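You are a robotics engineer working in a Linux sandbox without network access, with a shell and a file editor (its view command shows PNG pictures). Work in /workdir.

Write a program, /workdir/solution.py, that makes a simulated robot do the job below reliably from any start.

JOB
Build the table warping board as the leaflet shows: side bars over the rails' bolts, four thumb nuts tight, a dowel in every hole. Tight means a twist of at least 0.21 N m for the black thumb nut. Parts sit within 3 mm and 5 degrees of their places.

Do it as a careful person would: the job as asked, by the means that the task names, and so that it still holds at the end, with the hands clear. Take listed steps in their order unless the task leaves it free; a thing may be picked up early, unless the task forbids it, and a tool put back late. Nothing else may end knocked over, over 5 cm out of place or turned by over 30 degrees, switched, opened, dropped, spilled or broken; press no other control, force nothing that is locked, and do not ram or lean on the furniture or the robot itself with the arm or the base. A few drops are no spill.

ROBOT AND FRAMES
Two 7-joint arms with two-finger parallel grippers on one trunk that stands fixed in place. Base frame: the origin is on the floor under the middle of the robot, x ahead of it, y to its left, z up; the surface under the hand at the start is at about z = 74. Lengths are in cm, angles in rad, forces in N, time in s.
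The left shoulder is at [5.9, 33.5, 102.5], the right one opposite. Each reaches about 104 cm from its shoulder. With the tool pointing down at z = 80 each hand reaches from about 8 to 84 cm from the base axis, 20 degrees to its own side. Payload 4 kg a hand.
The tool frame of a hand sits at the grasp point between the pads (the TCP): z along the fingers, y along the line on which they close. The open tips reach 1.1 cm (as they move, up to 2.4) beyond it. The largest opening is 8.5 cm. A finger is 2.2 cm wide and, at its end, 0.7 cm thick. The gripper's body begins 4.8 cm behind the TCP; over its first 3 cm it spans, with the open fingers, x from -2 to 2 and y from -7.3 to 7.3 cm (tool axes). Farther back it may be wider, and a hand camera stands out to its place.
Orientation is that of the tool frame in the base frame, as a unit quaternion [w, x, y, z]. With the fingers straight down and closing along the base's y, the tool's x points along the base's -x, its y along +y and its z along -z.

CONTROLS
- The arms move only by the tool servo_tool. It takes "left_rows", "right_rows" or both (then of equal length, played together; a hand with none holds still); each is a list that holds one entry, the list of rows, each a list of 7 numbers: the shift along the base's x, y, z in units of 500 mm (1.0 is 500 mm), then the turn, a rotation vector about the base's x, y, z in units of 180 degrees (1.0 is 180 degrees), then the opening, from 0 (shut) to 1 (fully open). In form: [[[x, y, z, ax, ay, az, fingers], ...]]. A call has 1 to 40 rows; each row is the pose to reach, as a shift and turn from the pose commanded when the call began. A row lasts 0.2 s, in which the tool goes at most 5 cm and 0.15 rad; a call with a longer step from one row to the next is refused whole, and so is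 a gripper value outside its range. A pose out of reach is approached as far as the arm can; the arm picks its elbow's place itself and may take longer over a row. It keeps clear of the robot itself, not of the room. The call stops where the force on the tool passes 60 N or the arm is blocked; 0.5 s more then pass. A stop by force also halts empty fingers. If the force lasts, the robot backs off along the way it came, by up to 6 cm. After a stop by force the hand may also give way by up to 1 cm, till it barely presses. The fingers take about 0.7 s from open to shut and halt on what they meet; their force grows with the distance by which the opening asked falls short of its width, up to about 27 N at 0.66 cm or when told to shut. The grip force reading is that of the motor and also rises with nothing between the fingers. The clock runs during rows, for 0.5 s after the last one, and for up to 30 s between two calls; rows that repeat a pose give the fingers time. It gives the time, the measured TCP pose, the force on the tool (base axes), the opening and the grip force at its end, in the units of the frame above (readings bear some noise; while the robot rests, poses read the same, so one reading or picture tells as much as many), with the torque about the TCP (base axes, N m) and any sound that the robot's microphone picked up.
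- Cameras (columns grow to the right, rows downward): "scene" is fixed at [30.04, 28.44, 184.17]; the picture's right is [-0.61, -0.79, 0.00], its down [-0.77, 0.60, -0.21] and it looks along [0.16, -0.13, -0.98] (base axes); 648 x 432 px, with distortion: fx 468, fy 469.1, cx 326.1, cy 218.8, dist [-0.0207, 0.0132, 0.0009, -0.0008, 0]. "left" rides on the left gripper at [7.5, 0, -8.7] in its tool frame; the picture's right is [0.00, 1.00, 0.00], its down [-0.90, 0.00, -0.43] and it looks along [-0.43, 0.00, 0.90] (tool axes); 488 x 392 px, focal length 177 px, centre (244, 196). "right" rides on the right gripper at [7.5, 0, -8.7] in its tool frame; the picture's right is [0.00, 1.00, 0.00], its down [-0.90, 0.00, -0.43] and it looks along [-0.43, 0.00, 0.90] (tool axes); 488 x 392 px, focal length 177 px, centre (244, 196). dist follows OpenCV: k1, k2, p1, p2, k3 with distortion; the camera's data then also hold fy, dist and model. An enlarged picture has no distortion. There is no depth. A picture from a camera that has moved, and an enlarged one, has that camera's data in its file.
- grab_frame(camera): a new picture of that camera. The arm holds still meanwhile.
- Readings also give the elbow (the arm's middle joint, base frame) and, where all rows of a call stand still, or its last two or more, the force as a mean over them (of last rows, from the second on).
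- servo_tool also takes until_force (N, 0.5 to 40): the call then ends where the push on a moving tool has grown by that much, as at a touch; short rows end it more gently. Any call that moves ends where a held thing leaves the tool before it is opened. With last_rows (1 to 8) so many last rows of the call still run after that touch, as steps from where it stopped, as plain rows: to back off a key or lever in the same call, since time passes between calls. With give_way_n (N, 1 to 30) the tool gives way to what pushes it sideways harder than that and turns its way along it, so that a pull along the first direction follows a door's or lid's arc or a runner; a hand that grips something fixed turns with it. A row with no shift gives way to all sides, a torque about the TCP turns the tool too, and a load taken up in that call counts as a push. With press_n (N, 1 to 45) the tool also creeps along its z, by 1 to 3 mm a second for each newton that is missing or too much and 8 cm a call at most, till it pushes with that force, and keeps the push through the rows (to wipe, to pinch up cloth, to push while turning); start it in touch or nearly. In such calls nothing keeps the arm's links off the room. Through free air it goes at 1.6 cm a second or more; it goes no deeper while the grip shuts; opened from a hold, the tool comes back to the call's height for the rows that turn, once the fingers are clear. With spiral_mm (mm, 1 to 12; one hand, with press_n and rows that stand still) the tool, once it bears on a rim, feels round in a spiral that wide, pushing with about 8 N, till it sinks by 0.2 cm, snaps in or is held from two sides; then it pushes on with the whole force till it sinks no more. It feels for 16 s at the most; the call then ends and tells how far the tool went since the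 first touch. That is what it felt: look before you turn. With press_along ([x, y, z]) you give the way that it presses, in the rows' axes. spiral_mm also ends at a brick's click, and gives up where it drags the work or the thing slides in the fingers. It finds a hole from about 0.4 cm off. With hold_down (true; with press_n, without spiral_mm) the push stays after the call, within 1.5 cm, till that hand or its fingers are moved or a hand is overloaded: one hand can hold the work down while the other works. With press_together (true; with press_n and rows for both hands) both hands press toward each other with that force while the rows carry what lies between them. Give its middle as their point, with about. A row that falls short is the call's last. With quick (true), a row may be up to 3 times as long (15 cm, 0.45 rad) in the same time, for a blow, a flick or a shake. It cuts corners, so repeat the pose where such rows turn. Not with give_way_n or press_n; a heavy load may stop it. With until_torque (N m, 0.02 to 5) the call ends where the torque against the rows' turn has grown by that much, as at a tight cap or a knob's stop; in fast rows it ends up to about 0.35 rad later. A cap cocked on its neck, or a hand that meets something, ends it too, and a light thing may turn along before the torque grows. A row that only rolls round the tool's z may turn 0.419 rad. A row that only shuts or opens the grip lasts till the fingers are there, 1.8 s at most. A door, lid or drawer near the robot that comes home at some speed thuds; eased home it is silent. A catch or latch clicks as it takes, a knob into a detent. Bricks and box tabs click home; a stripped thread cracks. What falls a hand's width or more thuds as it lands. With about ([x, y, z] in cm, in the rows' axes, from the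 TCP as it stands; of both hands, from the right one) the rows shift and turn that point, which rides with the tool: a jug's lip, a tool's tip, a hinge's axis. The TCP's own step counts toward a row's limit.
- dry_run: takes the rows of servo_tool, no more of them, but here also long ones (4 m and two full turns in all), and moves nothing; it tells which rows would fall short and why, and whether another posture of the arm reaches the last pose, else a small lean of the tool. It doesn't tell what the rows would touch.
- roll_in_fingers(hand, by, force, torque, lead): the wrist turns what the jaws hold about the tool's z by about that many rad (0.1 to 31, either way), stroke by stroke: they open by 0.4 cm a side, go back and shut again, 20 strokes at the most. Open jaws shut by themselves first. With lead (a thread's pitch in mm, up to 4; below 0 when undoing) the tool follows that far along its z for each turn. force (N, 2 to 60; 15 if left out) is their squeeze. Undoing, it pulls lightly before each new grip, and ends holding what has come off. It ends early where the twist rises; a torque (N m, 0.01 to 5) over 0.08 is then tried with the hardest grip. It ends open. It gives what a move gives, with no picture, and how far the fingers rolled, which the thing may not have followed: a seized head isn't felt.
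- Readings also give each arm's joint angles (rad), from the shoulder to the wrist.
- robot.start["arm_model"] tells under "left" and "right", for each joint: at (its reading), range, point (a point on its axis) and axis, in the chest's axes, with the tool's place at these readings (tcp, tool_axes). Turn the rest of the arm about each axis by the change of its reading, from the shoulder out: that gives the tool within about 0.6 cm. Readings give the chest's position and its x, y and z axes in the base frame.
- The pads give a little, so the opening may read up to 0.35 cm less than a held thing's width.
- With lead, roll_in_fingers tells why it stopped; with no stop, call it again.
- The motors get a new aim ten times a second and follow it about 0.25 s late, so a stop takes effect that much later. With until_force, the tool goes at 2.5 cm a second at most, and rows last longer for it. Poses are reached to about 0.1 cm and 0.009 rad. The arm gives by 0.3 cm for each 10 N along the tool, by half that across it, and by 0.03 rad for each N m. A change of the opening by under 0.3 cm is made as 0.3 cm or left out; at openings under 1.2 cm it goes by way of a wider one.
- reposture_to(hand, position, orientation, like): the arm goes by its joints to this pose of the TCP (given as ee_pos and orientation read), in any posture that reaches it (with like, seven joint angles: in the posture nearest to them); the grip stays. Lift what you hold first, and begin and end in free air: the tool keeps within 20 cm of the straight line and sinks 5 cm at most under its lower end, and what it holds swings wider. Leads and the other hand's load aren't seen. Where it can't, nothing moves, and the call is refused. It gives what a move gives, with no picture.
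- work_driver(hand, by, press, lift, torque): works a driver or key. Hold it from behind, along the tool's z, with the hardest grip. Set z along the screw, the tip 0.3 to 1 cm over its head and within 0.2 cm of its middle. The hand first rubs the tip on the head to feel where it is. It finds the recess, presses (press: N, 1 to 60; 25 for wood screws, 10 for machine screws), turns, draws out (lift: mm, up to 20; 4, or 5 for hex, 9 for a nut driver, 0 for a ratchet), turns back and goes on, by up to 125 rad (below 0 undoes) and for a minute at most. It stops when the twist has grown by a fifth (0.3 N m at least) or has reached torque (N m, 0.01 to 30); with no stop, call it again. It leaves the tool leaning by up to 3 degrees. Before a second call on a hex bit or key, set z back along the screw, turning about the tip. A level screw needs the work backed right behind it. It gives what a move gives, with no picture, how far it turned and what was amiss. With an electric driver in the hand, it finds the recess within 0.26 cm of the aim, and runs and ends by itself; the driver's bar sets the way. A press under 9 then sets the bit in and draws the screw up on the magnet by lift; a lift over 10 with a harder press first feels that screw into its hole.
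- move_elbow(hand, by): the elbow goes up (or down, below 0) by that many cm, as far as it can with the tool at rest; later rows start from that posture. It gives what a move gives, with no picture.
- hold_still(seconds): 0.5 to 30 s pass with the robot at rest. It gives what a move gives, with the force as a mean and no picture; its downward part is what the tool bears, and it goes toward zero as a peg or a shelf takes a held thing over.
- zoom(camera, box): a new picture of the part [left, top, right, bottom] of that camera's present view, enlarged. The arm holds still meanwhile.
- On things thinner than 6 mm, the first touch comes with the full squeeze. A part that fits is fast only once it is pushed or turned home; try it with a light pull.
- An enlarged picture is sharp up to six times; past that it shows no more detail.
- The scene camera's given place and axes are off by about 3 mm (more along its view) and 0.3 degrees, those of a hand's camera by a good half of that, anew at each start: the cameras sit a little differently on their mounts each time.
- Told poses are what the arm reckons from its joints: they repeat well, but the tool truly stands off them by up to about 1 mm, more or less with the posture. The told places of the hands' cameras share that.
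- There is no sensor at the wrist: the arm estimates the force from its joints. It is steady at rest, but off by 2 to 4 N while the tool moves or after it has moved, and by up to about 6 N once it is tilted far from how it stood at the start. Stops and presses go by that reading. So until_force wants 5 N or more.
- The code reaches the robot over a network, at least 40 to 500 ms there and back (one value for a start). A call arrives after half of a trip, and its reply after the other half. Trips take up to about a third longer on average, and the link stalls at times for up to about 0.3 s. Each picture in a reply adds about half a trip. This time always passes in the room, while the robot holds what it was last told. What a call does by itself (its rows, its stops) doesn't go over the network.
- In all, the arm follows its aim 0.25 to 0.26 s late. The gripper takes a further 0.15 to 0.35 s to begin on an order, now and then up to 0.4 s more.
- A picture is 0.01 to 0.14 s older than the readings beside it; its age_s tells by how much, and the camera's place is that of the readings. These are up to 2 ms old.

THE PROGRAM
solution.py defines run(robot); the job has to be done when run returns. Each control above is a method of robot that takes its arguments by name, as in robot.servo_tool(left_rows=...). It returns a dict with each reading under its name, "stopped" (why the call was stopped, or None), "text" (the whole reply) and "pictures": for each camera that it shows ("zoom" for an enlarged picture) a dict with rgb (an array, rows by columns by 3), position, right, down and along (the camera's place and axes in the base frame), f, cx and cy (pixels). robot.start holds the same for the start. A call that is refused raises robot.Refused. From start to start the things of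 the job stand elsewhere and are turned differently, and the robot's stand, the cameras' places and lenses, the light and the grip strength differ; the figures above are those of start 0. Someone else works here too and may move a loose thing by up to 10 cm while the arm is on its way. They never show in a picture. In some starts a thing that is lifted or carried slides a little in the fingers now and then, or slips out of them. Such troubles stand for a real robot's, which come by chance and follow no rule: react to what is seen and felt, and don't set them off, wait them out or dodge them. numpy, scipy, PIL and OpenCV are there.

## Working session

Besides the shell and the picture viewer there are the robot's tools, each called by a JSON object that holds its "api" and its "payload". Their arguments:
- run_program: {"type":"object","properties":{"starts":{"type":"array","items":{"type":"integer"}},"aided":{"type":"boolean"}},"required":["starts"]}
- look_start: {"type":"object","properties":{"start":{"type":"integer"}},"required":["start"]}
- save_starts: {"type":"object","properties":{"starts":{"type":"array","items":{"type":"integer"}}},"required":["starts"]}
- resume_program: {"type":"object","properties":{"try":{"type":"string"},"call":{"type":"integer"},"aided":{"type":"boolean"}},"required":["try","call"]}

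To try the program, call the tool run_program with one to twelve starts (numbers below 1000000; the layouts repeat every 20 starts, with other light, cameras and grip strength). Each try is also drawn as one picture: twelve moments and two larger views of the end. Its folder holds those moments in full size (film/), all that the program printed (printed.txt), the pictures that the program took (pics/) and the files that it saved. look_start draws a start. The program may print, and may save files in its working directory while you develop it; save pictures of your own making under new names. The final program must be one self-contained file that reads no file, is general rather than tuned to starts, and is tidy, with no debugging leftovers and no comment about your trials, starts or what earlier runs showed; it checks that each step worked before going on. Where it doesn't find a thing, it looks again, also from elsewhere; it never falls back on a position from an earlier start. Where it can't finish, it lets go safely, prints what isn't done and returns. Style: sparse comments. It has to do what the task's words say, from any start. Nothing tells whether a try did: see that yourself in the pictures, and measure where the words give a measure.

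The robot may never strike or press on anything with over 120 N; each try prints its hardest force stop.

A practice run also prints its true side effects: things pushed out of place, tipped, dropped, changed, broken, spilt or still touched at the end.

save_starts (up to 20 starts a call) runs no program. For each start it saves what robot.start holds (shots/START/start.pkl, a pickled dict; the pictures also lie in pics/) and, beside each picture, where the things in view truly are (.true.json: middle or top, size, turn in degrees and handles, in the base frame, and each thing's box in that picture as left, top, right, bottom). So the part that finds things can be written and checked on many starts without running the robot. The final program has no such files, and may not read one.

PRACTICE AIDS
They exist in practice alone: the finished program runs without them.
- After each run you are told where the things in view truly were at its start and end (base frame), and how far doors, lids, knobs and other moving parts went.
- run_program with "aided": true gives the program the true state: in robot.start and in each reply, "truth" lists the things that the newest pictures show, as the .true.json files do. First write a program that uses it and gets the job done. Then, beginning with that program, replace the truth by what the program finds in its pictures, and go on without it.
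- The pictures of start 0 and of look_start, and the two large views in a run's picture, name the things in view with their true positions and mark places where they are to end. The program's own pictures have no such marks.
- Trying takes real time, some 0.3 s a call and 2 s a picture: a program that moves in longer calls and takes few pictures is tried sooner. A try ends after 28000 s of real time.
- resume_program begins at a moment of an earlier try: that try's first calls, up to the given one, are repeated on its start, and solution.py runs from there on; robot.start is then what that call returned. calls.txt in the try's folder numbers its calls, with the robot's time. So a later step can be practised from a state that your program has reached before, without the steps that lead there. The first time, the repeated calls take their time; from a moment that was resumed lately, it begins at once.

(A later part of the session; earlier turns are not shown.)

```bash
cd /workdir && cat src/c_calib.py src/d_nuts.py src/e_dowels.py src/f_plan.py
```

```text
def calibrate(arm, bar, height):
    """Finds how the camera sits on the hand by looking at a side bar from several sides."""
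    middle = bar([0, 0, THICK])
    easy = arm.easy_yaw(middle)
    views, marks = [], []
    for distance, turn, pitch, roll in ((24, 0, 0, 0), (16, 0, -0.35, 0), (16, 0, 0.35, 0), (14, 1.5, 0, 0),
                                        (17, 0.7, 0, 0.3), (17, -0.7, 0, -0.3), (14, -1.5, 0, 0)):
        target = facing(middle, distance, (easy + turn, pitch, roll))
        if arm.reach_margin(target[:3], target[3:]) < 0 or not arm.travel(target, height):
            continue
        view = arm.look(bar(BAR.holes), 4.0)
        pose, inliers = fit_edges([view], BAR, best_near(view, BAR, bar), np.array([1, 1, 0.5, 0.02, 0.02, 0.1]))
        marks += [(view, hole, view.project(pose(hole)))
                  for k, hole in enumerate(BAR.holes) if inliers[BAR.groups == k].mean() > 0.6]
        views.append(view)
    if len({id(view) for view, _, _ in marks}) < max(4, len(views) - 1):
        raise Trouble("the camera could not be checked against a side bar")

    def errors(values):
        pose = bar.nudged(np.r_[values[6:9], 0, 0, values[9]])
        for view in views:
            view.set_mount(values[:6])
        misses = [view.on_plane(pixel, pose(hole)[2]) - pose(hole) for view, hole, pixel in marks]
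        return np.r_[np.array(misses)[:, :2].ravel() / 0.05, values[:3] / 0.18, values[3:6] / 0.004]

    fit = least_squares(errors, np.zeros(10), loss="soft_l1")
    log("calib", len(marks), fit.x, fit.fun[:-6].std() * 0.05)
    if np.percentile(np.abs(fit.fun), 90) > 3:
        raise Trouble("the side bar moved while the camera was checked")
    arm.mount, arm.calibrated = fit.x[:6], True


NUT_RADIUS, NUT_HEIGHT, NUT_SIDE, NUT_BORE = 1.365, 1.4, 1.1, 0.34
NUT_SKIN = np.vstack([NUT_RADIUS * circle(48) - depth * UP for depth in (0, NUT_SIDE)])


def bare_table(view, points, blur):
    """Whether the picture has the table's colour at the points."""
    green, red = (feature(blurred(view.rgb, 1.5)[::3, ::3]) for feature in (greenness, redness))
    table = (green > 0.22) & (red < 0.03)
    green, red = (np.median(green[table]), np.median(red[table])) if table.mean() > 0.02 else (0.4, -0.18)
    rgb = view.sample(points, blurred(view.rgb, blur))
    return (greenness(rgb) > 0.55 * green) & (redness(rgb) < min(red + 0.17, 0.06))


def spot_nuts(view, z):
    """Grey discs that differ from their ground on all sides, likeliest first."""
    step = 0.2
    grid = view.patch(z, step)
    rgb = view.sample(grid, blurred(view.rgb, max(view.f / 400, 0.5)))
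    seen = np.isfinite(rgb[..., 0]) & view.in_front(grid)
    colours = tint(np.nan_to_num(rgb)).astype(np.float32)
    disc = ring_mean(colours, 0.5 / step, 1.1 / step)
    uneven = np.sqrt(np.maximum(ring_mean(colours ** 2, 0.5 / step, 1.1 / step) - disc ** 2, 0).sum(-1))
    outside = shifted_round(blurred(colours, 0.8), 2.0 / step, 16) - disc
    change = np.hypot(outside[..., 1], outside[..., 2]) + np.clip(outside[..., 0], -1, 1) / 2
    change = np.minimum(change, 2.5) * shifted_round(seen, 2.0 / step, 16)
    grey = (np.abs(disc[..., 2]) < 0.9) & (np.abs(disc[..., 1] - 0.2) < 1.6) & (disc[..., 0] < np.log(170) / 0.25)
    score = (np.sort(change, 0)[2:9].mean(0) - 0.7 * uneven) * grey * (ring_mean(seen, 0, 1.3 / step) > 0.99)
    cells = peaks(blurred(score, 1.0), 0.5, 13)
    return grid[cells], score[cells]


def nut_edges(view, pose):
    """The outline of a nut and the rim and bore of its visible face, but for what the fingers hide."""
    face = 0.0 if pose.inverse()(view.origin)[2] > -NUT_SIDE / 2 else NUT_SIDE
    rim, normals = outline(view, pose(NUT_RADIUS * circle(48) - face * UP), 0.2)
    whole, bore = outline(view, pose(NUT_SKIN), 0.2), outline(view, pose(NUT_BORE * circle(20) - face * UP), 0.2)
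    inner = np.linalg.norm(rim[:, None] - whole[0], axis=-1).min(1) > 0.2
    points, normals = np.vstack([whole[0], rim[inner], bore[0]]), np.vstack([whole[1], normals[inner], bore[1]])
    local = (points - view.tcp) @ view.tool
    shown = (np.abs(local[:, 1]) < 1.1) | (local[:, 2] > 3.2)
    return points[shown], normals[shown]


def fit_nut(views, pose, shift, tilt):
    """Refines the pose of a nut's top face, given how far off it may be; also gives the share of it that shows."""
    freedom = np.r_[np.broadcast_to(shift, 3), np.broadcast_to(tilt, 2), 0.001]
    return fit_body(views, nut_edges, pose, freedom, (0.4, 0.2, 0.1))


def fit_loose_nut(views, middle):
    """The best fit for a nut that may lean or stand on its edge."""
    def fit(tilt, way):
        pose = Pose(middle, Rotation.from_rotvec(tilt * way).as_matrix()) * Pose.flat(NUT_SIDE / 2 * UP, 0)
        return fit_nut(views, pose, 0.5, 0.2)

    best = fit(0, UP)
    for tilt in (0.4, 0.8, 1.2, PI / 2):
        if best[1] < 0.85:
            best = max([best] + [fit(tilt, way) for way in circle(6)], key=lambda result: result[1])
    return best


def fit_bolt(view, point):
    """Where a bolt near this point comes out of its bar, and how clearly it shows (up to 1)."""
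    skin = np.vstack([radius * circle(24) + height * UP for radius, height in ((0.3, 0), (0.3, 0.7), (0.215, 1.0))])
    points, normals = outline(view, point + skin, 0.08)
    red = redness(blurred(view.rgb, view.f / 600))
    gap = 0.05 * view.f / np.linalg.norm(view.origin - point) * normals
    for half, step in ((0.7, 0.07), (0.09, 0.015)):
        shifts = plane_grid(np.zeros(3), half, step).reshape(-1, 1, 3)
        pixels = view.project(points + shifts)
        rise = np.tanh((pick_pixels(red, pixels + gap) - pick_pixels(red, pixels - gap)) / 0.2).mean(1)
        point, points = (at + shifts[rise.argmax(), 0] for at in (point, points))
    return point, rise.max()


# A dowel is given by its two ends; the second is the one that is gripped, GRASP_DEPTH in from it.
DOWEL_LENGTH, DOWEL_RADIUS, GRASP_DEPTH, HOLE_DEPTH, RACK_FOOT = 11.0, 0.6, 1.5, 1.8, 0.8
DOWEL_ENDS = np.outer([GRASP_DEPTH - DOWEL_LENGTH, GRASP_DEPTH], UP)
DOWEL_SKIN = np.vstack([radius * circle(36) + DOWEL_ENDS[0] + height * UP
                        for radius, height in ((0.46, 0), (0.6, 0.3), (0.6, 10.7), (0.46, 11))])
DOWEL_WEIGHTS = np.array([0.6, 0.2, 0.2])


def upright(tops):
    return np.asarray(tops)[..., None, :] - [DOWEL_LENGTH * UP, 0 * UP]


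def birch_marks(view):
    """A lightness in which the dowels stand out from all that they may lie on, and where the hue suits them."""
    rgb = blurred(view.rgb, max(view.f / 700, 0.6))
    hue = (redness(rgb) > -0.05) & (redness(rgb) < 0.35) & (greenness(rgb) < 0.25)
    return np.dstack([np.log(rgb @ [0.4, 0.2, 0.4] + 6), hue]).astype(np.float32)


def dowel_match(view, ends, gap):
    """For dowels between these ends (n x 2 x 3), how clearly their sides and each of their ends show (up to 1)."""
    marks = birch_marks(view)

    def contrast(points, ways):
        pixels = [view.project(points + sign * gap * ways).reshape(len(ends), -1, 2) for sign in (-1, 1)]
        inner, outer = (pick_pixels(marks, at) for at in pixels)
        return (np.clip((inner[..., 0] - outer[..., 0]) / 0.15, -0.3, 1) * inner[..., 1]).reshape(points.shape[:-1])

    axes, sights = normalised(ends - ends[:, ::-1]), normalised(ends - view.origin)
    across = normalised(np.cross(axes[:, :1], sights[:, :1]))
    spine = np.linspace(ends[:, 0], ends[:, 1], 14, axis=1)[:, 1:-1]
    sides = np.minimum(*(contrast(spine + DOWEL_RADIUS * way, way) for way in (across, -across)))
    slant = np.sum(axes * sights, -1, keepdims=True)
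    along = normalised(axes - slant * sights)
    tips = (ends + 0.5 * np.abs(slant) * along)[:, :, None] + across[:, None] * [[-0.15], [0.15]]
    return np.c_[sides.mean(1), contrast(tips, along[:, :, None]).mean(2)]


def dowel_scores(views, ends, gap):
    chunks = np.array_split(ends, len(ends) // 8000 + 1)
    return np.concatenate([np.mean([dowel_match(view, chunk, gap) for view in views], 0) for chunk in chunks])


def fit_dowel(views, ends, shift, tilt, across=(0.6, 0.8, 0)):
    """Finds a dowel near these ends, given how far off its grasp point and its lean may be (y lies across).

    Also tells how clearly its sides and ends show."""
    axis = normalised(ends[1] - ends[0])
    side = normalised(np.cross(across, axis))
    start = Pose(ends[1] - GRASP_DEPTH * axis, np.c_[side, np.cross(axis, side), axis])
    freedom = np.r_[np.broadcast_to(shift, 3), np.broadcast_to(tilt, 2), 0.001]
    change, draws = np.zeros(6), freedom * np.random.default_rng(0).normal(size=(3000, 6))
    for share, gap in ((1.3, 0.35), (0.5, 0.25), (0.2, 0.17)):
        trials = change + share * draws
        axes = Rotation.from_rotvec(trials[:, 3:]).apply(UP)
        scores = dowel_scores(views, start(trials[:, None, :3] + DOWEL_ENDS[:, 2:] * axes[:, None]), gap)
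        worth = scores @ DOWEL_WEIGHTS - 0.005 * np.sum((trials / freedom) ** 2, 1)
        change = trials[worth.argmax()]
    pose, _ = fit_body(views, lambda view, at: outline(view, at(DOWEL_SKIN), 0.4), start, freedom, (0.2, 0.12, 0.07),
                       change)
    return pose(DOWEL_ENDS), np.maximum(dowel_scores(views, pose(DOWEL_ENDS)[None], 0.25)[0], 0)


def spot_standing_dowels(views, centre, half):
    """Tops at the height of the centre on which all the views agree, best first."""
    step = 0.2
    grid, scores = plane_grid(centre, half, step), []
    for view in views:
        light, hue = np.moveaxis(np.nan_to_num(view.sample(grid, birch_marks(view))), -1, 0)
        rise = ring_mean(light, 0, 0.4 / step) - np.sort(shifted_round(light, 0.95 / step, 16), 0)[8:11].mean(0)
        body = dowel_scores([view], upright(grid.reshape(-1, 3)), 0.3) @ [0.4, 0.3, 0.3]
        scores.append((np.clip(rise / 0.2, -0.3, 1) * ring_mean(hue, 0, 0.4 / step) + body.reshape(hue.shape)) / 2)
    score = blurred((np.mean(scores, 0) + np.min(scores, 0)) / 2, 0.7)
    cells = peaks(score, 0.33, 19)
    log("tops", score[cells])
    return grid[cells]


def pale_ridges(view, centre, half):
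    """Middles and directions of strips as wide as a dowel at the height of the centre, best first."""
    marks, found, ridges = birch_marks(view), [], []
    for yaw in np.arange(0, PI, 0.08):
        grid = Pose.flat(centre, yaw)(plane_grid(np.zeros(3), half, 0.2))
        light, hue = np.moveaxis(np.nan_to_num(view.sample(grid, marks)), -1, 0)
        ridge = np.clip((light - np.maximum(np.roll(light, 5, 1), np.roll(light, -5, 1))) / 0.2, 0, 1) * hue
        score = blurred(ndimage.uniform_filter1d(ridge, 45, 0), 1.5)
        cells = peaks(score, 0.25, (41, 7))
        found += [(value, point, yaw) for value, point in zip(score[cells], grid[cells])]
    for _, point, yaw in sorted(found, key=lambda entry: -entry[0]):
        if all(np.any(np.abs(other.inverse()(point)[:2]) > [6, 0.9]) for other in ridges):
            ridges.append(Pose.flat(point, yaw))
    return ridges


def spot_fallen_dowels(views, centre, half):
    """The ends of what looks like dowels that lie or lean around the centre, best first."""
    found, eye = [], views[0].origin
    slide, rise, slope = (values.reshape(-1, 1, 1) for values in np.meshgrid(
        np.arange(-3, 3.1, 0.5), np.arange(-1.2, 6, 0.3), np.arange(-1.2, 1.21, 0.06)))
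    for ridge in pale_ridges(views[0], at_height(centre, TABLE + 1.8), half)[:30]:
        way, sight = ridge.axes[:, 0], (eye - ridge.pos) / (eye - ridge.pos)[2]
        axes = np.cos(slope) * way + np.sin(slope) * normalised(sight - sight @ way * way)
        trials = ridge.pos + slide * way + rise * sight + axes * [[-DOWEL_LENGTH / 2], [DOWEL_LENGTH / 2]]
        trials = trials[np.abs(trials[:, :, 2].min(1) - TABLE - 1.9) < 1.7]
        scores = dowel_scores(views, trials, 0.4) @ DOWEL_WEIGHTS
        if scores.max() > 0.4:
            ends, shown = fit_dowel(views, trials[scores.argmax()], 0.3, 0.04)
            found.append((shown[0] * shown.prod(), ends))
    log("fallen?", sorted([round(score, 2) for score, _ in found])[::-1][:4])
    return [ends for score, ends in sorted(found, key=lambda entry: -entry[0]) if score > 0.12]


# Places in the frame of the head rail; the bolts are listed in the order in which they get their nuts.
FOOT_PLACE = Pose.flat([0, -24, 0], 0)
BAR_PLACES = {"right": Pose.flat([16, -12, 0], PI / 2), "left": Pose.flat([-16, -12, 0], PI / 2)}
BOLTS = (("head", "right"), ("foot", "right"), ("head", "left"), ("foot", "left"))
SHAPES = {"head": HEAD, "right": BAR, "left": BAR, "foot": FOOT}
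TABLE, BOARD = 74.0, 0.6


def bolt_place(rail, bar):
    return np.array([16.0 if bar == "right" else -16.0, 0.0 if rail == "head" else -24.0, THICK])


class Ground:
    """Where the table has been seen bare."""
    STEP = 0.25

    def __init__(self, z):
        self.grid = plane_grid([50, 10, z], (45, 75), self.STEP)
        self.bare = np.zeros(self.grid.shape[:2], bool)

    def add(self, view):
        near = np.linalg.norm(self.grid - view.origin, axis=-1) < 70
        self.bare |= ndimage.binary_opening(near & bare_table(view, self.grid, 0.8), iterations=2)

    def room(self, head):
        """Distance from each cell to what is not bare (below zero inside), once the head rail is away."""
        local = np.abs(head.inverse()(self.grid))
        bare = self.bare | (local[..., 0] < HEAD.length / 2 + 1.0) & (local[..., 1] < 3.6)
        specks, count = ndimage.label(~bare)
        bare |= np.isin(specks, np.flatnonzero(np.bincount(specks.ravel(), minlength=count) < 30))
        return self.STEP * (ndimage.distance_transform_edt(bare) - ndimage.distance_transform_edt(~bare))

    def backdrop(self, head, x):
        """What stands beyond x, as cylinders that rise steeply from its edge."""
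        points, depth = self.grid[::8, ::8], -self.room(head)[::8, ::8]
        near = (points[..., 0] > x) & (depth > 0) & (depth < 14)
        return cylinders(points[near] + (1 + 2 * depth[near, None]) * UP, 1.2)

    def at(self, image, points):
        cells = np.round((points[..., :2] - self.grid[0, 0, :2]) / self.STEP).astype(int)
        return image[np.clip(cells[..., 0], 0, image.shape[0] - 1), np.clip(cells[..., 1], 0, image.shape[1] - 1)]


def choose_site(ground, head, dowels, arms):
    """The pose of the head rail that leaves most room around the board and has all bolts within reach."""
    lines = (([-16, 0], [16, 0], 4.0), ([-16, -24], [16, -24], 3.0), ([16, -24], [16, 0], 2.8),
             ([-16, -24], [-16, 0], 2.7), ([-17.5, -25.5], [17.5, -25.5], 1.2), ([17.5, -25.5], [17.5, 1.5], 1.2),
             ([-17.5, -25.5], [-17.5, 1.5], 1.2), ([16, -14], [16, -10], 4.2))
    spots = np.vstack([np.linspace([*a, 0], [*b, 0], 17) for a, b, _ in lines])
    needs, room = np.repeat([need for _, _, need in lines], 17), ground.room(head)
    bolts = np.array([bolt_place(*bolt) for bolt in BOLTS])
    handles = np.array([[0, 0, 0], FOOT_PLACE.pos] + [place.pos for place in BAR_PLACES.values()])

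    def spare(places, yaw):
        def world(points):
            return places[:, None] + points @ about_z(yaw).T

        margins = [(ground.at(room, world(spots)) - needs).min(1),
                   np.max([arm.reach_margin(world(bolts) + 2.7 * UP) for arm in arms], 0).min(1),
                   arms[0].reach_margin(world(handles) + 3 * UP).min(1)]
        if len(dowels):
            margins.append(apart(world(np.vstack([bolts, handles]))[:, :, None], dowels).min((1, 2)) - 7.8)
        return np.min(margins, 0)

    if spare(head.pos[None], head.yaw)[0] > 0.6 and abs(wrap(head.yaw + PI / 2)) < 0.4 and head.tilt < 0.015:
        return Pose.flat(head.pos, head.yaw)
    places = plane_grid([55, 15, ground.grid[0, 0, 2]], (15, 22), 0.5).reshape(-1, 3)
    options = []
    for yaw in np.linspace(-0.3, 0.3, 21) - PI / 2:
        margin = spare(places, yaw)
        worth = np.minimum(margin, 1.5) - 0.02 * apart(places, head.pos) - abs(yaw + PI / 2)
        options.append((worth.max(), Pose.flat(places[worth.argmax()], yaw)))
    return max(options, key=lambda option: option[0])[1]


def hand_skin(opening):
    """Points on the fingers, knuckles, body and camera, from the middle of the fingertips."""
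    jaw = opening / 2
    boxes = [(-1.1, 1.1, jaw, jaw + 0.7, 0, 0), (-1.1, 1.1, jaw, jaw + 1.35, 0.65, 2.8),
             (-1.4, 1.4, jaw, jaw + 3.2, 3.9, 4.7), (-2, 2, 0, jaw + 4, 5.5, 6.4), (-2, 2, 0, 7.0, 7.2, 11),
             (-5.5, -3, 0, 1.7, 10.3, 14), (6.3, 9.9, 0, 1.6, 10.4, 13), (-3.8, 3.8, 0, 3.8, 11.9, 18)]
    points = []
    for x0, x1, y0, y1, low, high in boxes:
        spans = [np.linspace(a, b, int((b - a) / step) + 2) for a, b, step in ((x0, x1, 1), (y0, y1, 1), (low, high, 2))]
        points += [(x, side * y, -h) for x, y, h in itertools.product(*spans) for side in (-1, 1)
                   if x in (x0, x1) or y in (y0, y1) or h == low]
    return np.unique(points, axis=0)


def room_at(points, obstacles, headroom):
    """For each point, the level gap to the upright cylinders (x, y, radius, top) that come up to its height."""
    obstacles = obstacles[obstacles[:, 3] + headroom > points[:, 2].min()]
    gaps = cdist(points[:, :2], obstacles[:, :2]) - obstacles[:, 2]
    return np.where(points[:, 2:] < obstacles[:, 3] + headroom, gaps, np.inf).min(1, initial=5.0)


def clearance(skin, tips, angles, obstacles, headroom=0.4):
    """Level gap between the hand and the obstacles as it comes straight down."""
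    return room_at(tips + skin @ tool_axes(angles).T, obstacles[apart(obstacles, tips) < 22], headroom).min()


def detours(start, end):
    """The straight way and ways that swing out to either side of it, but not toward the table's edge."""
    way = end - start
    aside = np.r_[unit(np.arctan2(way[1], way[0]) + PI / 2), 0, 0, 0]
    turns = [start + share * way + swing * aside for share in (0.0, 0.25, 0.5) for swing in (-20, -12, -6, 6, 12, 20)]
    return [[end]] + [[turn, end] for turn in turns if turn[0] > min(start[0], end[0], 36)]


def low_route(waypoints, body, obstacles):
    """Poses along the waypoints that keep the body (points in the tool's frame) just clear of all that is under it."""
    poses = [waypoints[0]]
    for a, b in zip(waypoints, waypoints[1:]):
        count = int(max(apart(a, b) / 2.0, np.abs(b - a)[3:].sum() / 0.1)) + 1
        poses += list(np.linspace(a, b, count + 1)[1:])
    poses = np.array(poses)
    for pose in poses:
        points = at_height(pose, 0) + body @ tool_axes(pose[3:]).T
        near = obstacles[apart(obstacles, pose) < apart(points, pose).max() + 4]
        under = np.where(cdist(points[:, :2], near[:, :2]) < near[:, 2] + 1.0, near[:, 3], 0)
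        pose[2] = (under.max(1, initial=TABLE + 1.2) - points[:, 2]).max() + 1.0
    poses[:, 2] = ndimage.maximum_filter1d(poses[:, 2], 3)
    return poses


def cylinders(tops, radius):
    tops = np.reshape(tops, (-1, 3))
    return np.c_[tops[:, :2], np.full(len(tops), radius), tops[:, 2]]
```

```bash
cd /workdir && cat src/g_bench.py src/h_frame.py src/k_run.py src/z_debug.py
```

```text
CLEAR_HEIGHT = 90.5
LOOKOUTS = np.array([(44, 45), (44, 15), (44, -20), (58, 45), (58, 15), (58, -20), (32, 15), (34, -16), (34, 50),
                     (44, 68), (44, -42)], float)
RACK_TOP = TABLE + RACK_FOOT + DOWEL_LENGTH


def attempt(step, recover, tries):
    """Runs a step until it goes through without trouble."""
    for count in range(tries):
        try:
            if count:
                recover()
            return step()
        except Trouble as trouble:
            log("TROUBLE", trouble)
            if count == tries - 1:
                raise


class Bench:
    """The two arms and what is known of the things on the table."""

    def __init__(self, robot):
        self.robot = robot
        self.arms = self.left, self.right = Arm(robot, "left"), Arm(robot, "right")
        self.left.partner, self.right.partner = self.right, self.left
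        self.beams = {}
        self.rack, self.rack_body = np.zeros((0, 3)), np.zeros((0, 3))
        self.standing, self.nuts, self.backdrop = np.zeros((0, 3)), np.zeros((0, 3)), np.zeros((0, 4))

    def nearest_arm(self, point):
        return max(self.arms, key=lambda arm: min(arm.reach_margin(point), 6) + 2 * arm.calibrated
                   - 0.01 * apart(arm.pos, point))

    def lookout(self, place):
        """Takes a hand high over a place, or as near to that as it gets."""
        arm = self.left if place[1] > 0 else self.right
        arm.travel(arm.pose(at_height(place, 108), PI), 100, opening=FULL_OPENING)
        return arm

    def lookouts(self, near):
        """Takes a hand to one lookout after the other, the nearest first."""
        for place in LOOKOUTS[np.argsort(apart(LOOKOUTS, near))]:
            yield self.lookout(place)

    def let_go(self):
        """Sets down whatever the hands hold and takes them up."""
        for arm in self.arms:
            if arm.holds:
                arm.move(rest=5)
            if arm.holds:
                arm.lower(TABLE + 2.7, speed=2.5)
                arm.grip(arm.width + 1.2)
            if arm.pos[2] < CLEAR_HEIGHT:
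                arm.rise(CLEAR_HEIGHT - arm.aim[2])

    def carry(self, arm, load, routes, skip=None):
        """Takes the load (points in the tool's frame) by the lowest of the routes, so that it could not fall far."""
        width, obstacles = arm.width, self.obstacles(skip)
        body = np.vstack([np.reshape(load, (-1, 3)), hand_skin(width) + tip_depth(width) * UP])
        routes = [low_route([arm.aim, *route], body, obstacles) for route in routes]
        poses = min(routes, key=lambda poses: np.sum(poses[:, 2] - poses[:, 2].min() + 4)
                    + 100 * sum(arm.reach_margin(pose[:3], pose[3:]) < 0 for pose in poses))
        log("carry", len(poses), poses[:, 2].round(1).tolist())
        for leg, speed in ((poses[:1], 5), (poses[1:], 12)):
            arrived = arm.follow(leg, speed=speed)
            arm.check_hold(width, "load")
            if not arrived:
                raise Trouble("a load met something on its way")

    def pick_out(self, name, views):
        """The best match for a beam in the pictures that is not one of the other beams."""
        shape = SHAPES[name]
        taken = [pose(SHAPES[other].spine()) for other, pose in self.beams.items() if other != name]
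        found = [result for view in views for result in find_beams(view, shape, TABLE + BOARD / 2)]
        for score, pose in sorted(found, key=lambda result: -result[0]):
            spine = pose(shape.spine())[:, None]
            if score > 0.7 and all(np.median(apart(spine, other).min(1)) > 2 for other in taken):
                return pose
        return None

    def measure(self, arm, name, pose):
        """A beam's exact pose from close above, or None if it is not there."""
        shape = SHAPES[name]
        arm.go(arm.viewpoint(pose(THICK * UP), 16, arm.yaw_near(pose.pos, pose.yaw + PI / 2, PI)), CLEAR_HEIGHT)
        view = arm.look(pose(shape.corners), 2.0)
        return fit_beam(view, shape, pose)

    def locate(self, name):
        """Looks for a beam where it was last seen, then all around."""
        last = self.beams.get(name)
        pose = last and self.measure(self.left, name, last)
        lookouts = self.lookouts(last.pos if last else LOOKOUTS[0])
        while pose is None:
            arm = next(lookouts, None)
            if arm is None:
                raise Trouble(f"the {SHAPES[name].name} is nowhere to be seen")
            guess = self.pick_out(name, [arm.look()])
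            pose = guess and self.measure(self.left, name, guess)
        log("located", name, pose.pos.round(3).tolist(), np.degrees(pose.yaw).round(2), round(pose.tilt, 3))
        self.beams[name] = pose
        return pose

    def measure_frame(self, arm, bars=tuple(BAR_PLACES), wide=False):
        """Measures the rails and these bars against each other in one picture; tells whether all were there."""
        head = self.beams["head"]
        yaw = arm.yaw_near(head.pos, head.yaw + PI / 2, PI)
        arm.go(arm.viewpoint(head([0, -12, THICK]), 27, yaw, 3.5), CLEAR_HEIGHT, opening=FULL_OPENING)
        view = arm.look(np.vstack([head(HEAD.corners), (head * FOOT_PLACE)(FOOT.corners)]), 1.5)
        names, poses, found = ("head", "foot", *bars), {}, True
        for name in names:
            shape, pose = SHAPES[name], self.beams[name]
            pose = Pose.flat(pose.pos, pose.yaw)
            pose = best_near(view, shape, best_near(view, shape, pose, 3.0, 0.3) if wide else pose)
            poses[name], inliers = fit_edges([view], shape, pose, LEVEL, shape.uppermost if bars else None)
            found &= borne_out(shape, inliers, len(self.standing) > 0) and abs(poses[name].pos[2] - TABLE) < 0.45
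        if found:
            level = np.mean([poses[name].pos[2] for name in bars or names])
            for name, pose in poses.items():
                self.beams[name] = fit_edges([view], SHAPES[name], Pose.flat(at_height(pose.pos, level), pose.yaw),
                                             LEVEL * [1, 1, 0.01, 1, 1, 1], SHAPES[name].uppermost, (0.15, 0.1))[0]
        head = self.beams["head"]
        log("frame", found, head.pos.round(2).tolist(), np.degrees(head.yaw).round(2), *[(name, (head.inverse() * self.beams[name]).pos[:2].round(2).tolist(), float(np.degrees(wrap(self.beams[name].yaw - head.yaw, PI / 2)).round(2))) for name in names[1:]])
        return found

    def follow_frame(self):
        """Finds the joined frame anew."""
        arm = self.nearest_arm(self.beams["head"]([0, -12, 30]))
        if self.measure_frame(arm) or self.measure_frame(arm, wide=True):
            return
        before = self.beams["head"]
        change = self.locate("head") * before.inverse()
        self.beams.update({name: change * self.beams[name] for name in ("foot", *BAR_PLACES)})
        if not self.measure_frame(arm, wide=True):
            raise Trouble("the frame is not where it was")

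    def foot_errors(self):
        """How far the foot rail's bolts are off their places, along and across the head rail."""
        bolts = [[16, 0, 0], [-16, 0, 0]]
        return np.abs((self.beams["head"].inverse() * self.beams["foot"])(bolts) - FOOT_PLACE(bolts)).max(0)[:2]

    def survey(self):
        """Gets a first idea of where everything is; gives the pictures."""
        views = [View(arm.lens, arm.pos, arm.mount) for arm in self.arms]
        views += [self.lookout(place).look() for place in LOOKOUTS[2::-1]]
        for name in SHAPES:
            pose = self.pick_out(name, views[3:])
            if pose is not None:
                self.beams[name] = pose
        return views

    def around(self, point, distance, half):
        """Pictures of a place from three sides."""
        arm, views = self.nearest_arm(point + distance * UP), []
        pose = arm.viewpoint(point, distance)
        for shift in ((0, 0, 0), (-8, 7, 0), (-8, -7, 0)):
            arm.travel(pose + np.r_[tool_axes((pose[3], 0, 0)) @ shift, 0, 0, 0], CLEAR_HEIGHT, opening=FULL_OPENING)
            views.append(arm.look(point, half))
        return views

    def scan_rack(self, centre):
        """Notes the dowels that stand around a place, apart from those in the frame."""
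        for _ in range(2):
            centre = at_height(centre, RACK_TOP)
            tops = spot_standing_dowels(self.around(centre, 19, 14), centre, 16)
            if self.beams.get("foot") and len(self.standing):
                tops = tops[np.any(np.abs(self.beams["head"].inverse()(tops) - [0, -12, 0])[:, :2] > [18, 14], 1)]
            self.rack = tops[apart(tops, np.median(tops, 0)) < 15] if len(tops) else tops
            log("rack", len(self.rack), self.rack[:, :2].round(1).tolist())
            if not len(self.rack) or apart(self.rack.mean(0), centre) < 7:
                break
            centre = self.rack.mean(0)
        for a, b in itertools.combinations_with_replacement(self.rack, 2):
            if apart(a, b) < 7 and apart(self.rack_body, (a + b) / 2).min(initial=9) > 1:
                self.rack_body = np.vstack([self.rack_body, at_height((a + b) / 2, TABLE + 2.6)])

    def find_rack(self):
        """Looks for the rack where it was last seen, then all around."""
        last = self.rack_body.mean(0) if len(self.rack_body) else LOOKOUTS[2]
        for place in (last, *LOOKOUTS[np.argsort(apart(LOOKOUTS, last))]):
            self.scan_rack(place)
            if len(self.rack):
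                return
        raise Trouble("no dowel is to be seen")

    def spot_nuts(self, arm):
        """Notes what looks like a nut in enlarged pictures from where the hand is."""
        for ahead, aside in itertools.product((11, -5), (-9, 9)):
            view = arm.look(at_height(arm.pos + [ahead, aside, 0], TABLE), 12)
            for point, score in zip(*spot_nuts(view, TABLE + 1.8)):
                if score > 0.8 and apart(self.nuts, point).min(initial=9) > 2:
                    log("nut?", point, score)
                    self.nuts = np.vstack([self.nuts, point])

    def obstacles(self, skip=None):
        """Everything known as upright cylinders."""
        parts = [self.dowels(), self.backdrop, cylinders(self.rack_body, 2.7),
                 cylinders(self.nuts + 0.2 * UP, NUT_RADIUS + 0.2)]
        for name, pose in self.beams.items():
            if name != skip:
                parts.append(cylinders(pose(SHAPES[name].spine()), 2.1))
                if name not in BAR_PLACES:
                    parts.append(cylinders(pose([[x, 0, THICK + NUT_HEIGHT] for x in (-16, 16)]), NUT_RADIUS))
        return np.vstack(parts)

    def dowels(self):
        return cylinders(np.vstack([self.rack, self.standing]), DOWEL_RADIUS + 0.05)


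class FrameWork:
    """Lays out the rails and sets the side bars over their bolts."""

    def __init__(self, bench):
        self.bench, self.arm, self.beams = bench, bench.left, bench.beams
        self.site, self.laid, self.homes, self.trim = None, [], {}, np.zeros(3)

    def build(self):
        bench = self.bench
        ground = Ground(TABLE)
        for view in bench.survey():
            ground.add(view)
        bench.find_rack()
        bench.spot_nuts(bench.lookout(bench.rack.mean(0) - [8, 0, 0]))
        attempt(lambda: calibrate(self.arm, bench.locate("right"), CLEAR_HEIGHT), bench.let_go, 3)
        head = bench.locate("head")
        self.site = choose_site(ground, head, bench.rack, bench.arms)
        log("site", self.site.pos, np.degrees(self.site.yaw))
        if "left" in self.beams and self.beams["left"].pos[1] < self.beams["right"].pos[1]:
            self.beams.update(left=self.beams["right"], right=self.beams["left"])
        for _ in range(16):
            if attempt(self.advance, bench.let_go, 6):
                bench.backdrop = ground.backdrop(head, self.site.pos[0] + 4)
                return
        raise Trouble("the frame does not come together")

    def advance(self):
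        """Does the next thing that the frame lacks; tells whether it is complete."""
        bench = self.bench
        in_place = "foot" in self.beams and bench.foot_errors().max() < 1
        if not (in_place and bench.measure_frame(self.arm, self.laid)):
            for name in ("head", "foot", *self.laid):
                bench.locate(name)
        self.laid = [name for name in self.laid if self.seated(name)]
        loose = [name for name in BAR_PLACES if name not in self.laid]
        amiss = self.rail_amiss()
        if amiss:
            rails = np.vstack([self.beams[rail](HEAD.spine()) for rail in ("head", "foot")] + [amiss[1](HEAD.spine())])
            for name in loose:
                if name in self.homes and apart(bench.locate(name)(BAR.spine())[:, None], rails).min() < 4.5:
                    return self.shift(name, self.homes[name])
            return self.shift(*amiss)
        if loose:
            name = loose[0]
            self.homes.setdefault(name, bench.locate(name))
            first, second = self.bolts(name)
            self.shift(name, Pose.flat((first + second) / 2, np.arctan2(*(first - second)[1::-1])), True)
            self.laid.append(name)
        return not loose

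    def bolts(self, bar):
        return np.array([self.beams[rail](BAR_PLACES[bar].pos * [1, 0, 0]) for rail in ("head", "foot")])

    def seated(self, bar):
        ends = self.beams[bar]([[-12, 0, 0], [12, 0, 0]])
        return apart(ends[:, None], self.bolts(bar)).min(0).max() < 0.3 and ends[:, 2].max() < TABLE + 0.6

    def rail_amiss(self):
        """A rail that is not in its place, with that place; None if both are."""
        head = self.beams["head"]
        if not self.laid and (apart(head(HEAD.corners), self.site(HEAD.corners)).max() > 0.7 or head.tilt > 0.012):
            return "head", self.site
        along, across = self.bench.foot_errors()
        if along < 0.15 and across < (0.08, 0.14, 0.25)[len(self.laid)]:
            return None
        if max(along, across) < 0.4 and not self.homes:
            self.trim -= 0.6 * ((head.inverse() * self.beams["foot"]).pos - FOOT_PLACE.pos) * [1, 1, 0]
        return "foot", head * FOOT_PLACE * Pose.flat(self.trim, 0)

    def shift(self, name, goal, over_bolts=False):
        """Takes a beam to its goal."""
        arm, shape, pose = self.arm, SHAPES[name], self.beams[name]
        goals = [goal, goal * Pose.flat([0, 0, 0], PI)] if shape is BAR else [goal]
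        yaws = arm.yaw_near(pose.pos, pose.yaw, PI) + np.array([-PI, 0, PI])

        def strain(option):
            turn = wrap(option[1].yaw - pose.yaw) + option[2]
            ends = option[0] - arm.easy_yaw(pose.pos), option[0] + turn - arm.easy_yaw(goal.pos)
            return np.abs(ends).max() + 0.2 * abs(turn)

        yaw, goal, extra = min(itertools.product(yaws, goals, (0, -2 * PI, 2 * PI)), key=strain)
        held = self.pick(name, yaw)
        end = arm.pose_for(goal, held, yaw + wrap(goal.yaw - pose.yaw) + extra)
        if name == "foot" and self.laid:
            arm.go(end, speed=2)
        else:
            self.carry(name, held, end)
            held = arm.hand.inverse() * fit_held_beam(arm.look(arm.pos - UP, 9), shape, arm.hand * held)
            self.set_down(shape, goal, held, over_bolts)
        self.beams[name] = goal
        arm.grip(5.0)
        arm.rise(5)

    def pick(self, name, yaw):
        """Grips a beam by its middle, or near that where there is more room; gives its pose in the hand."""
        arm, shape, pose = self.arm, SHAPES[name], self.beams[name]
        pose = pose if pose.tilt > 0.02 else Pose.flat(pose.pos, pose.yaw)
        axes = pose.axes @ tool_axes((PI * round(wrap(yaw - pose.yaw) / PI), 0, 0))
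        angles, obstacles = tool_angles(axes, yaw), self.bench.obstacles(skip=name)

        def worth(option):
            tips = pose([option[0], 0, 0.85])
            reach = arm.reach_margin(tips + tip_depth(4) * UP, angles)
            return min(clearance(hand_skin(option[1]), tips, angles, obstacles), reach, 0.3) - 0.02 * abs(option[0])

        offset, opening = max(itertools.product((0, 2, -2, 4, -4, 6, -6), (5.6, 4.7)), key=worth)
        tips = pose([offset, 0, 0.85])
        grasp = tips - tip_depth(4) * axes[:, 2]
        arm.go(np.r_[grasp - 3 * axes[:, 2], angles], CLEAR_HEIGHT, opening=opening)
        if not shows(arm.look(tips, 9), shape, pose):
            raise Trouble(f"the {shape.name} has moved")
        if arm.lower(grasp, speed=2.5, force=8) > 0.4:
            raise Trouble(f"something is in the way at the {shape.name}")
        arm.grip(0)
        arm.check_hold(4.0, shape.name)
        held = arm.hand.inverse() * pose
        return Pose(held.pos * [1, 0, 1], np.round(held.axes))

    def carry(self, name, held, end):
        """Carries a beam to above its goal, and turns it where the frame leaves room."""
        arm, shape = self.arm, SHAPES[name]
        start, legs = np.r_[arm.aim[:4], 0, 0], []
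        turning = abs(end[3] - start[3]) > 0.7
        if turning or abs(end[1] - start[1]) > 15:
            x, y, _ = self.site([0, -16, 0])
            y = y if turning else end[1]
            legs = [np.r_[x, start[1:]], np.r_[x, y, start[2:]], np.r_[x, y, end[2:]]]
        along = np.arange(-shape.length / 2, shape.length / 2 + 0.1)
        try:
            self.bench.carry(arm, held([(x, y, 0) for x in along for y in (-2, 2)]), [[start, *legs, end]], name)
        finally:
            self.beams[name] = Pose.flat(at_height(arm.hand(held.pos), TABLE), (arm.hand * held).yaw)

    def set_down(self, shape, goal, held, over_bolts):
        arm = self.arm
        target = arm.pose_for(goal, held)
        hover = 0.4 + (BOLT_TOP - LAP) * over_bolts
        arm.settle(target + [0, 0, hover, 0, 0, 0], held(shape.spine()[[0, -1]]), 0.05, speed=6)
        gap = arm.lower(target[2] - 0.3, speed=1.2) - 0.3
        log("down", gap)
        for _ in range(2):
            if over_bolts and arm.pos[2] > target[2] + 0.4:
                arm.move(press_n=10, spiral_mm=3, rest=2)
                log("spiral", arm.pos[2] - target[2])


def run(robot):
    bench = Bench(robot)
    steps = (("the frame", FrameWork(bench).build), ("the thumb nuts", NutWork(bench).fit_all),
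             ("the dowels", DowelWork(bench).fill_all))
    for index, (_, step) in enumerate(steps):
        try:
            step()
        except (Trouble, robot.Refused) as trouble:
            print(f"Not done: {', '.join(name for name, _ in steps[index:])} ({trouble}).")
            break
    for step in (bench.let_go, bench.left.park, bench.right.park):
        try:
            step()
        except (Trouble, robot.Refused) as trouble:
            print(f"Not done: clearing the hands away ({trouble}).")


# ---- debug only
import pickle as _pk, time as _tm
np.set_printoptions(suppress=True, precision=2, linewidth=200)
_n = [0]
_log = open('log.txt', 'w', buffering=1)
_print = print
def log(*a): _print(*a, file=_log)
def print(*a): log('>>', *a); _print(*a)
_calls = [0]
def dump(view, name=''):
    d = dict(view.__dict__); d['rgb'] = d['rgb'].astype(np.uint8)
    _pk.dump(d, open(f'v{_n[0]:03d}{name}.pkl', 'wb')); _n[0] += 1
_read = Arm.read
def _rd(self, reply):
    _read(self, reply)
    extra = [l for l in reply['text'].split('\n') if not l.startswith(('left_', 'right_', 'chest', 'clock', 'left joints', 'right joints'))]
    log(f"  [{reply['clock']:.0f}] {self.side[0]}", self.pos, np.degrees(self.angles).round(1), 'F', self.force, 'M', reply[self.side+'_moment'], 'w', self.width, 'j', self.joints.round(1), reply['stopped'] or '', *extra)
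Arm.read = _rd
_look = Arm.look
def _lk(self, *a, **k):
    v = _look(self, *a, **k); log('  view', _n[0]); dump(v); return v
Arm.look = _lk
def save_state(bench, **more):
    d = dict(beams={k: (p.pos, p.axes) for k, p in bench.beams.items()}, rack=bench.rack, rack_body=bench.rack_body, backdrop=bench.backdrop, standing=bench.standing, nuts=bench.nuts, mounts=[a.mount for a in bench.arms], cal=[a.calibrated for a in bench.arms], **more)
    _pk.dump(d, open(f'state{_calls[0]:04d}.pkl', 'wb')); log('STATE', _calls[0])
def load_state(bench, d):
    bench.beams.update({k: Pose(*p) for k, p in d['beams'].items()})
    bench.rack, bench.standing, bench.nuts = (np.array(d[k], float).reshape(-1, 3) for k in ('rack', 'standing', 'nuts'))
    bench.rack_body = np.array(d.get('rack_body', []), float).reshape(-1, 3)
    bench.backdrop = np.array(d.get('backdrop', []), float).reshape(-1, 4)
    for a, m, c in zip(bench.arms, d['mounts'], d['cal']): a.mount, a.calibrated = np.array(m), c
class _Count:
    def __init__(self, robot): self._r = robot
    def __getattr__(self, k):
        v = getattr(self._r, k)
        if k in ('start', 'Refused'): return v
        def f(**a):
            _calls[0] += 1
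            return v(**a)
        return f
_init = Bench.__init__
def _bi(self, robot): _init(self, _Count(robot))
Bench.__init__ = _bi
def _wrap(cls, name, **extra):
    f = getattr(cls, name)
    def g(self, *a):
        save_state(self.bench, step=name, args=a, **{k: getattr(self, k) for k in extra})
        return f(self, *a)
    setattr(cls, name, g)
_wrap(NutWork, 'fit_all'); _wrap(NutWork, 'fit', brought=1); _wrap(DowelWork, 'fill', filled=1)
```

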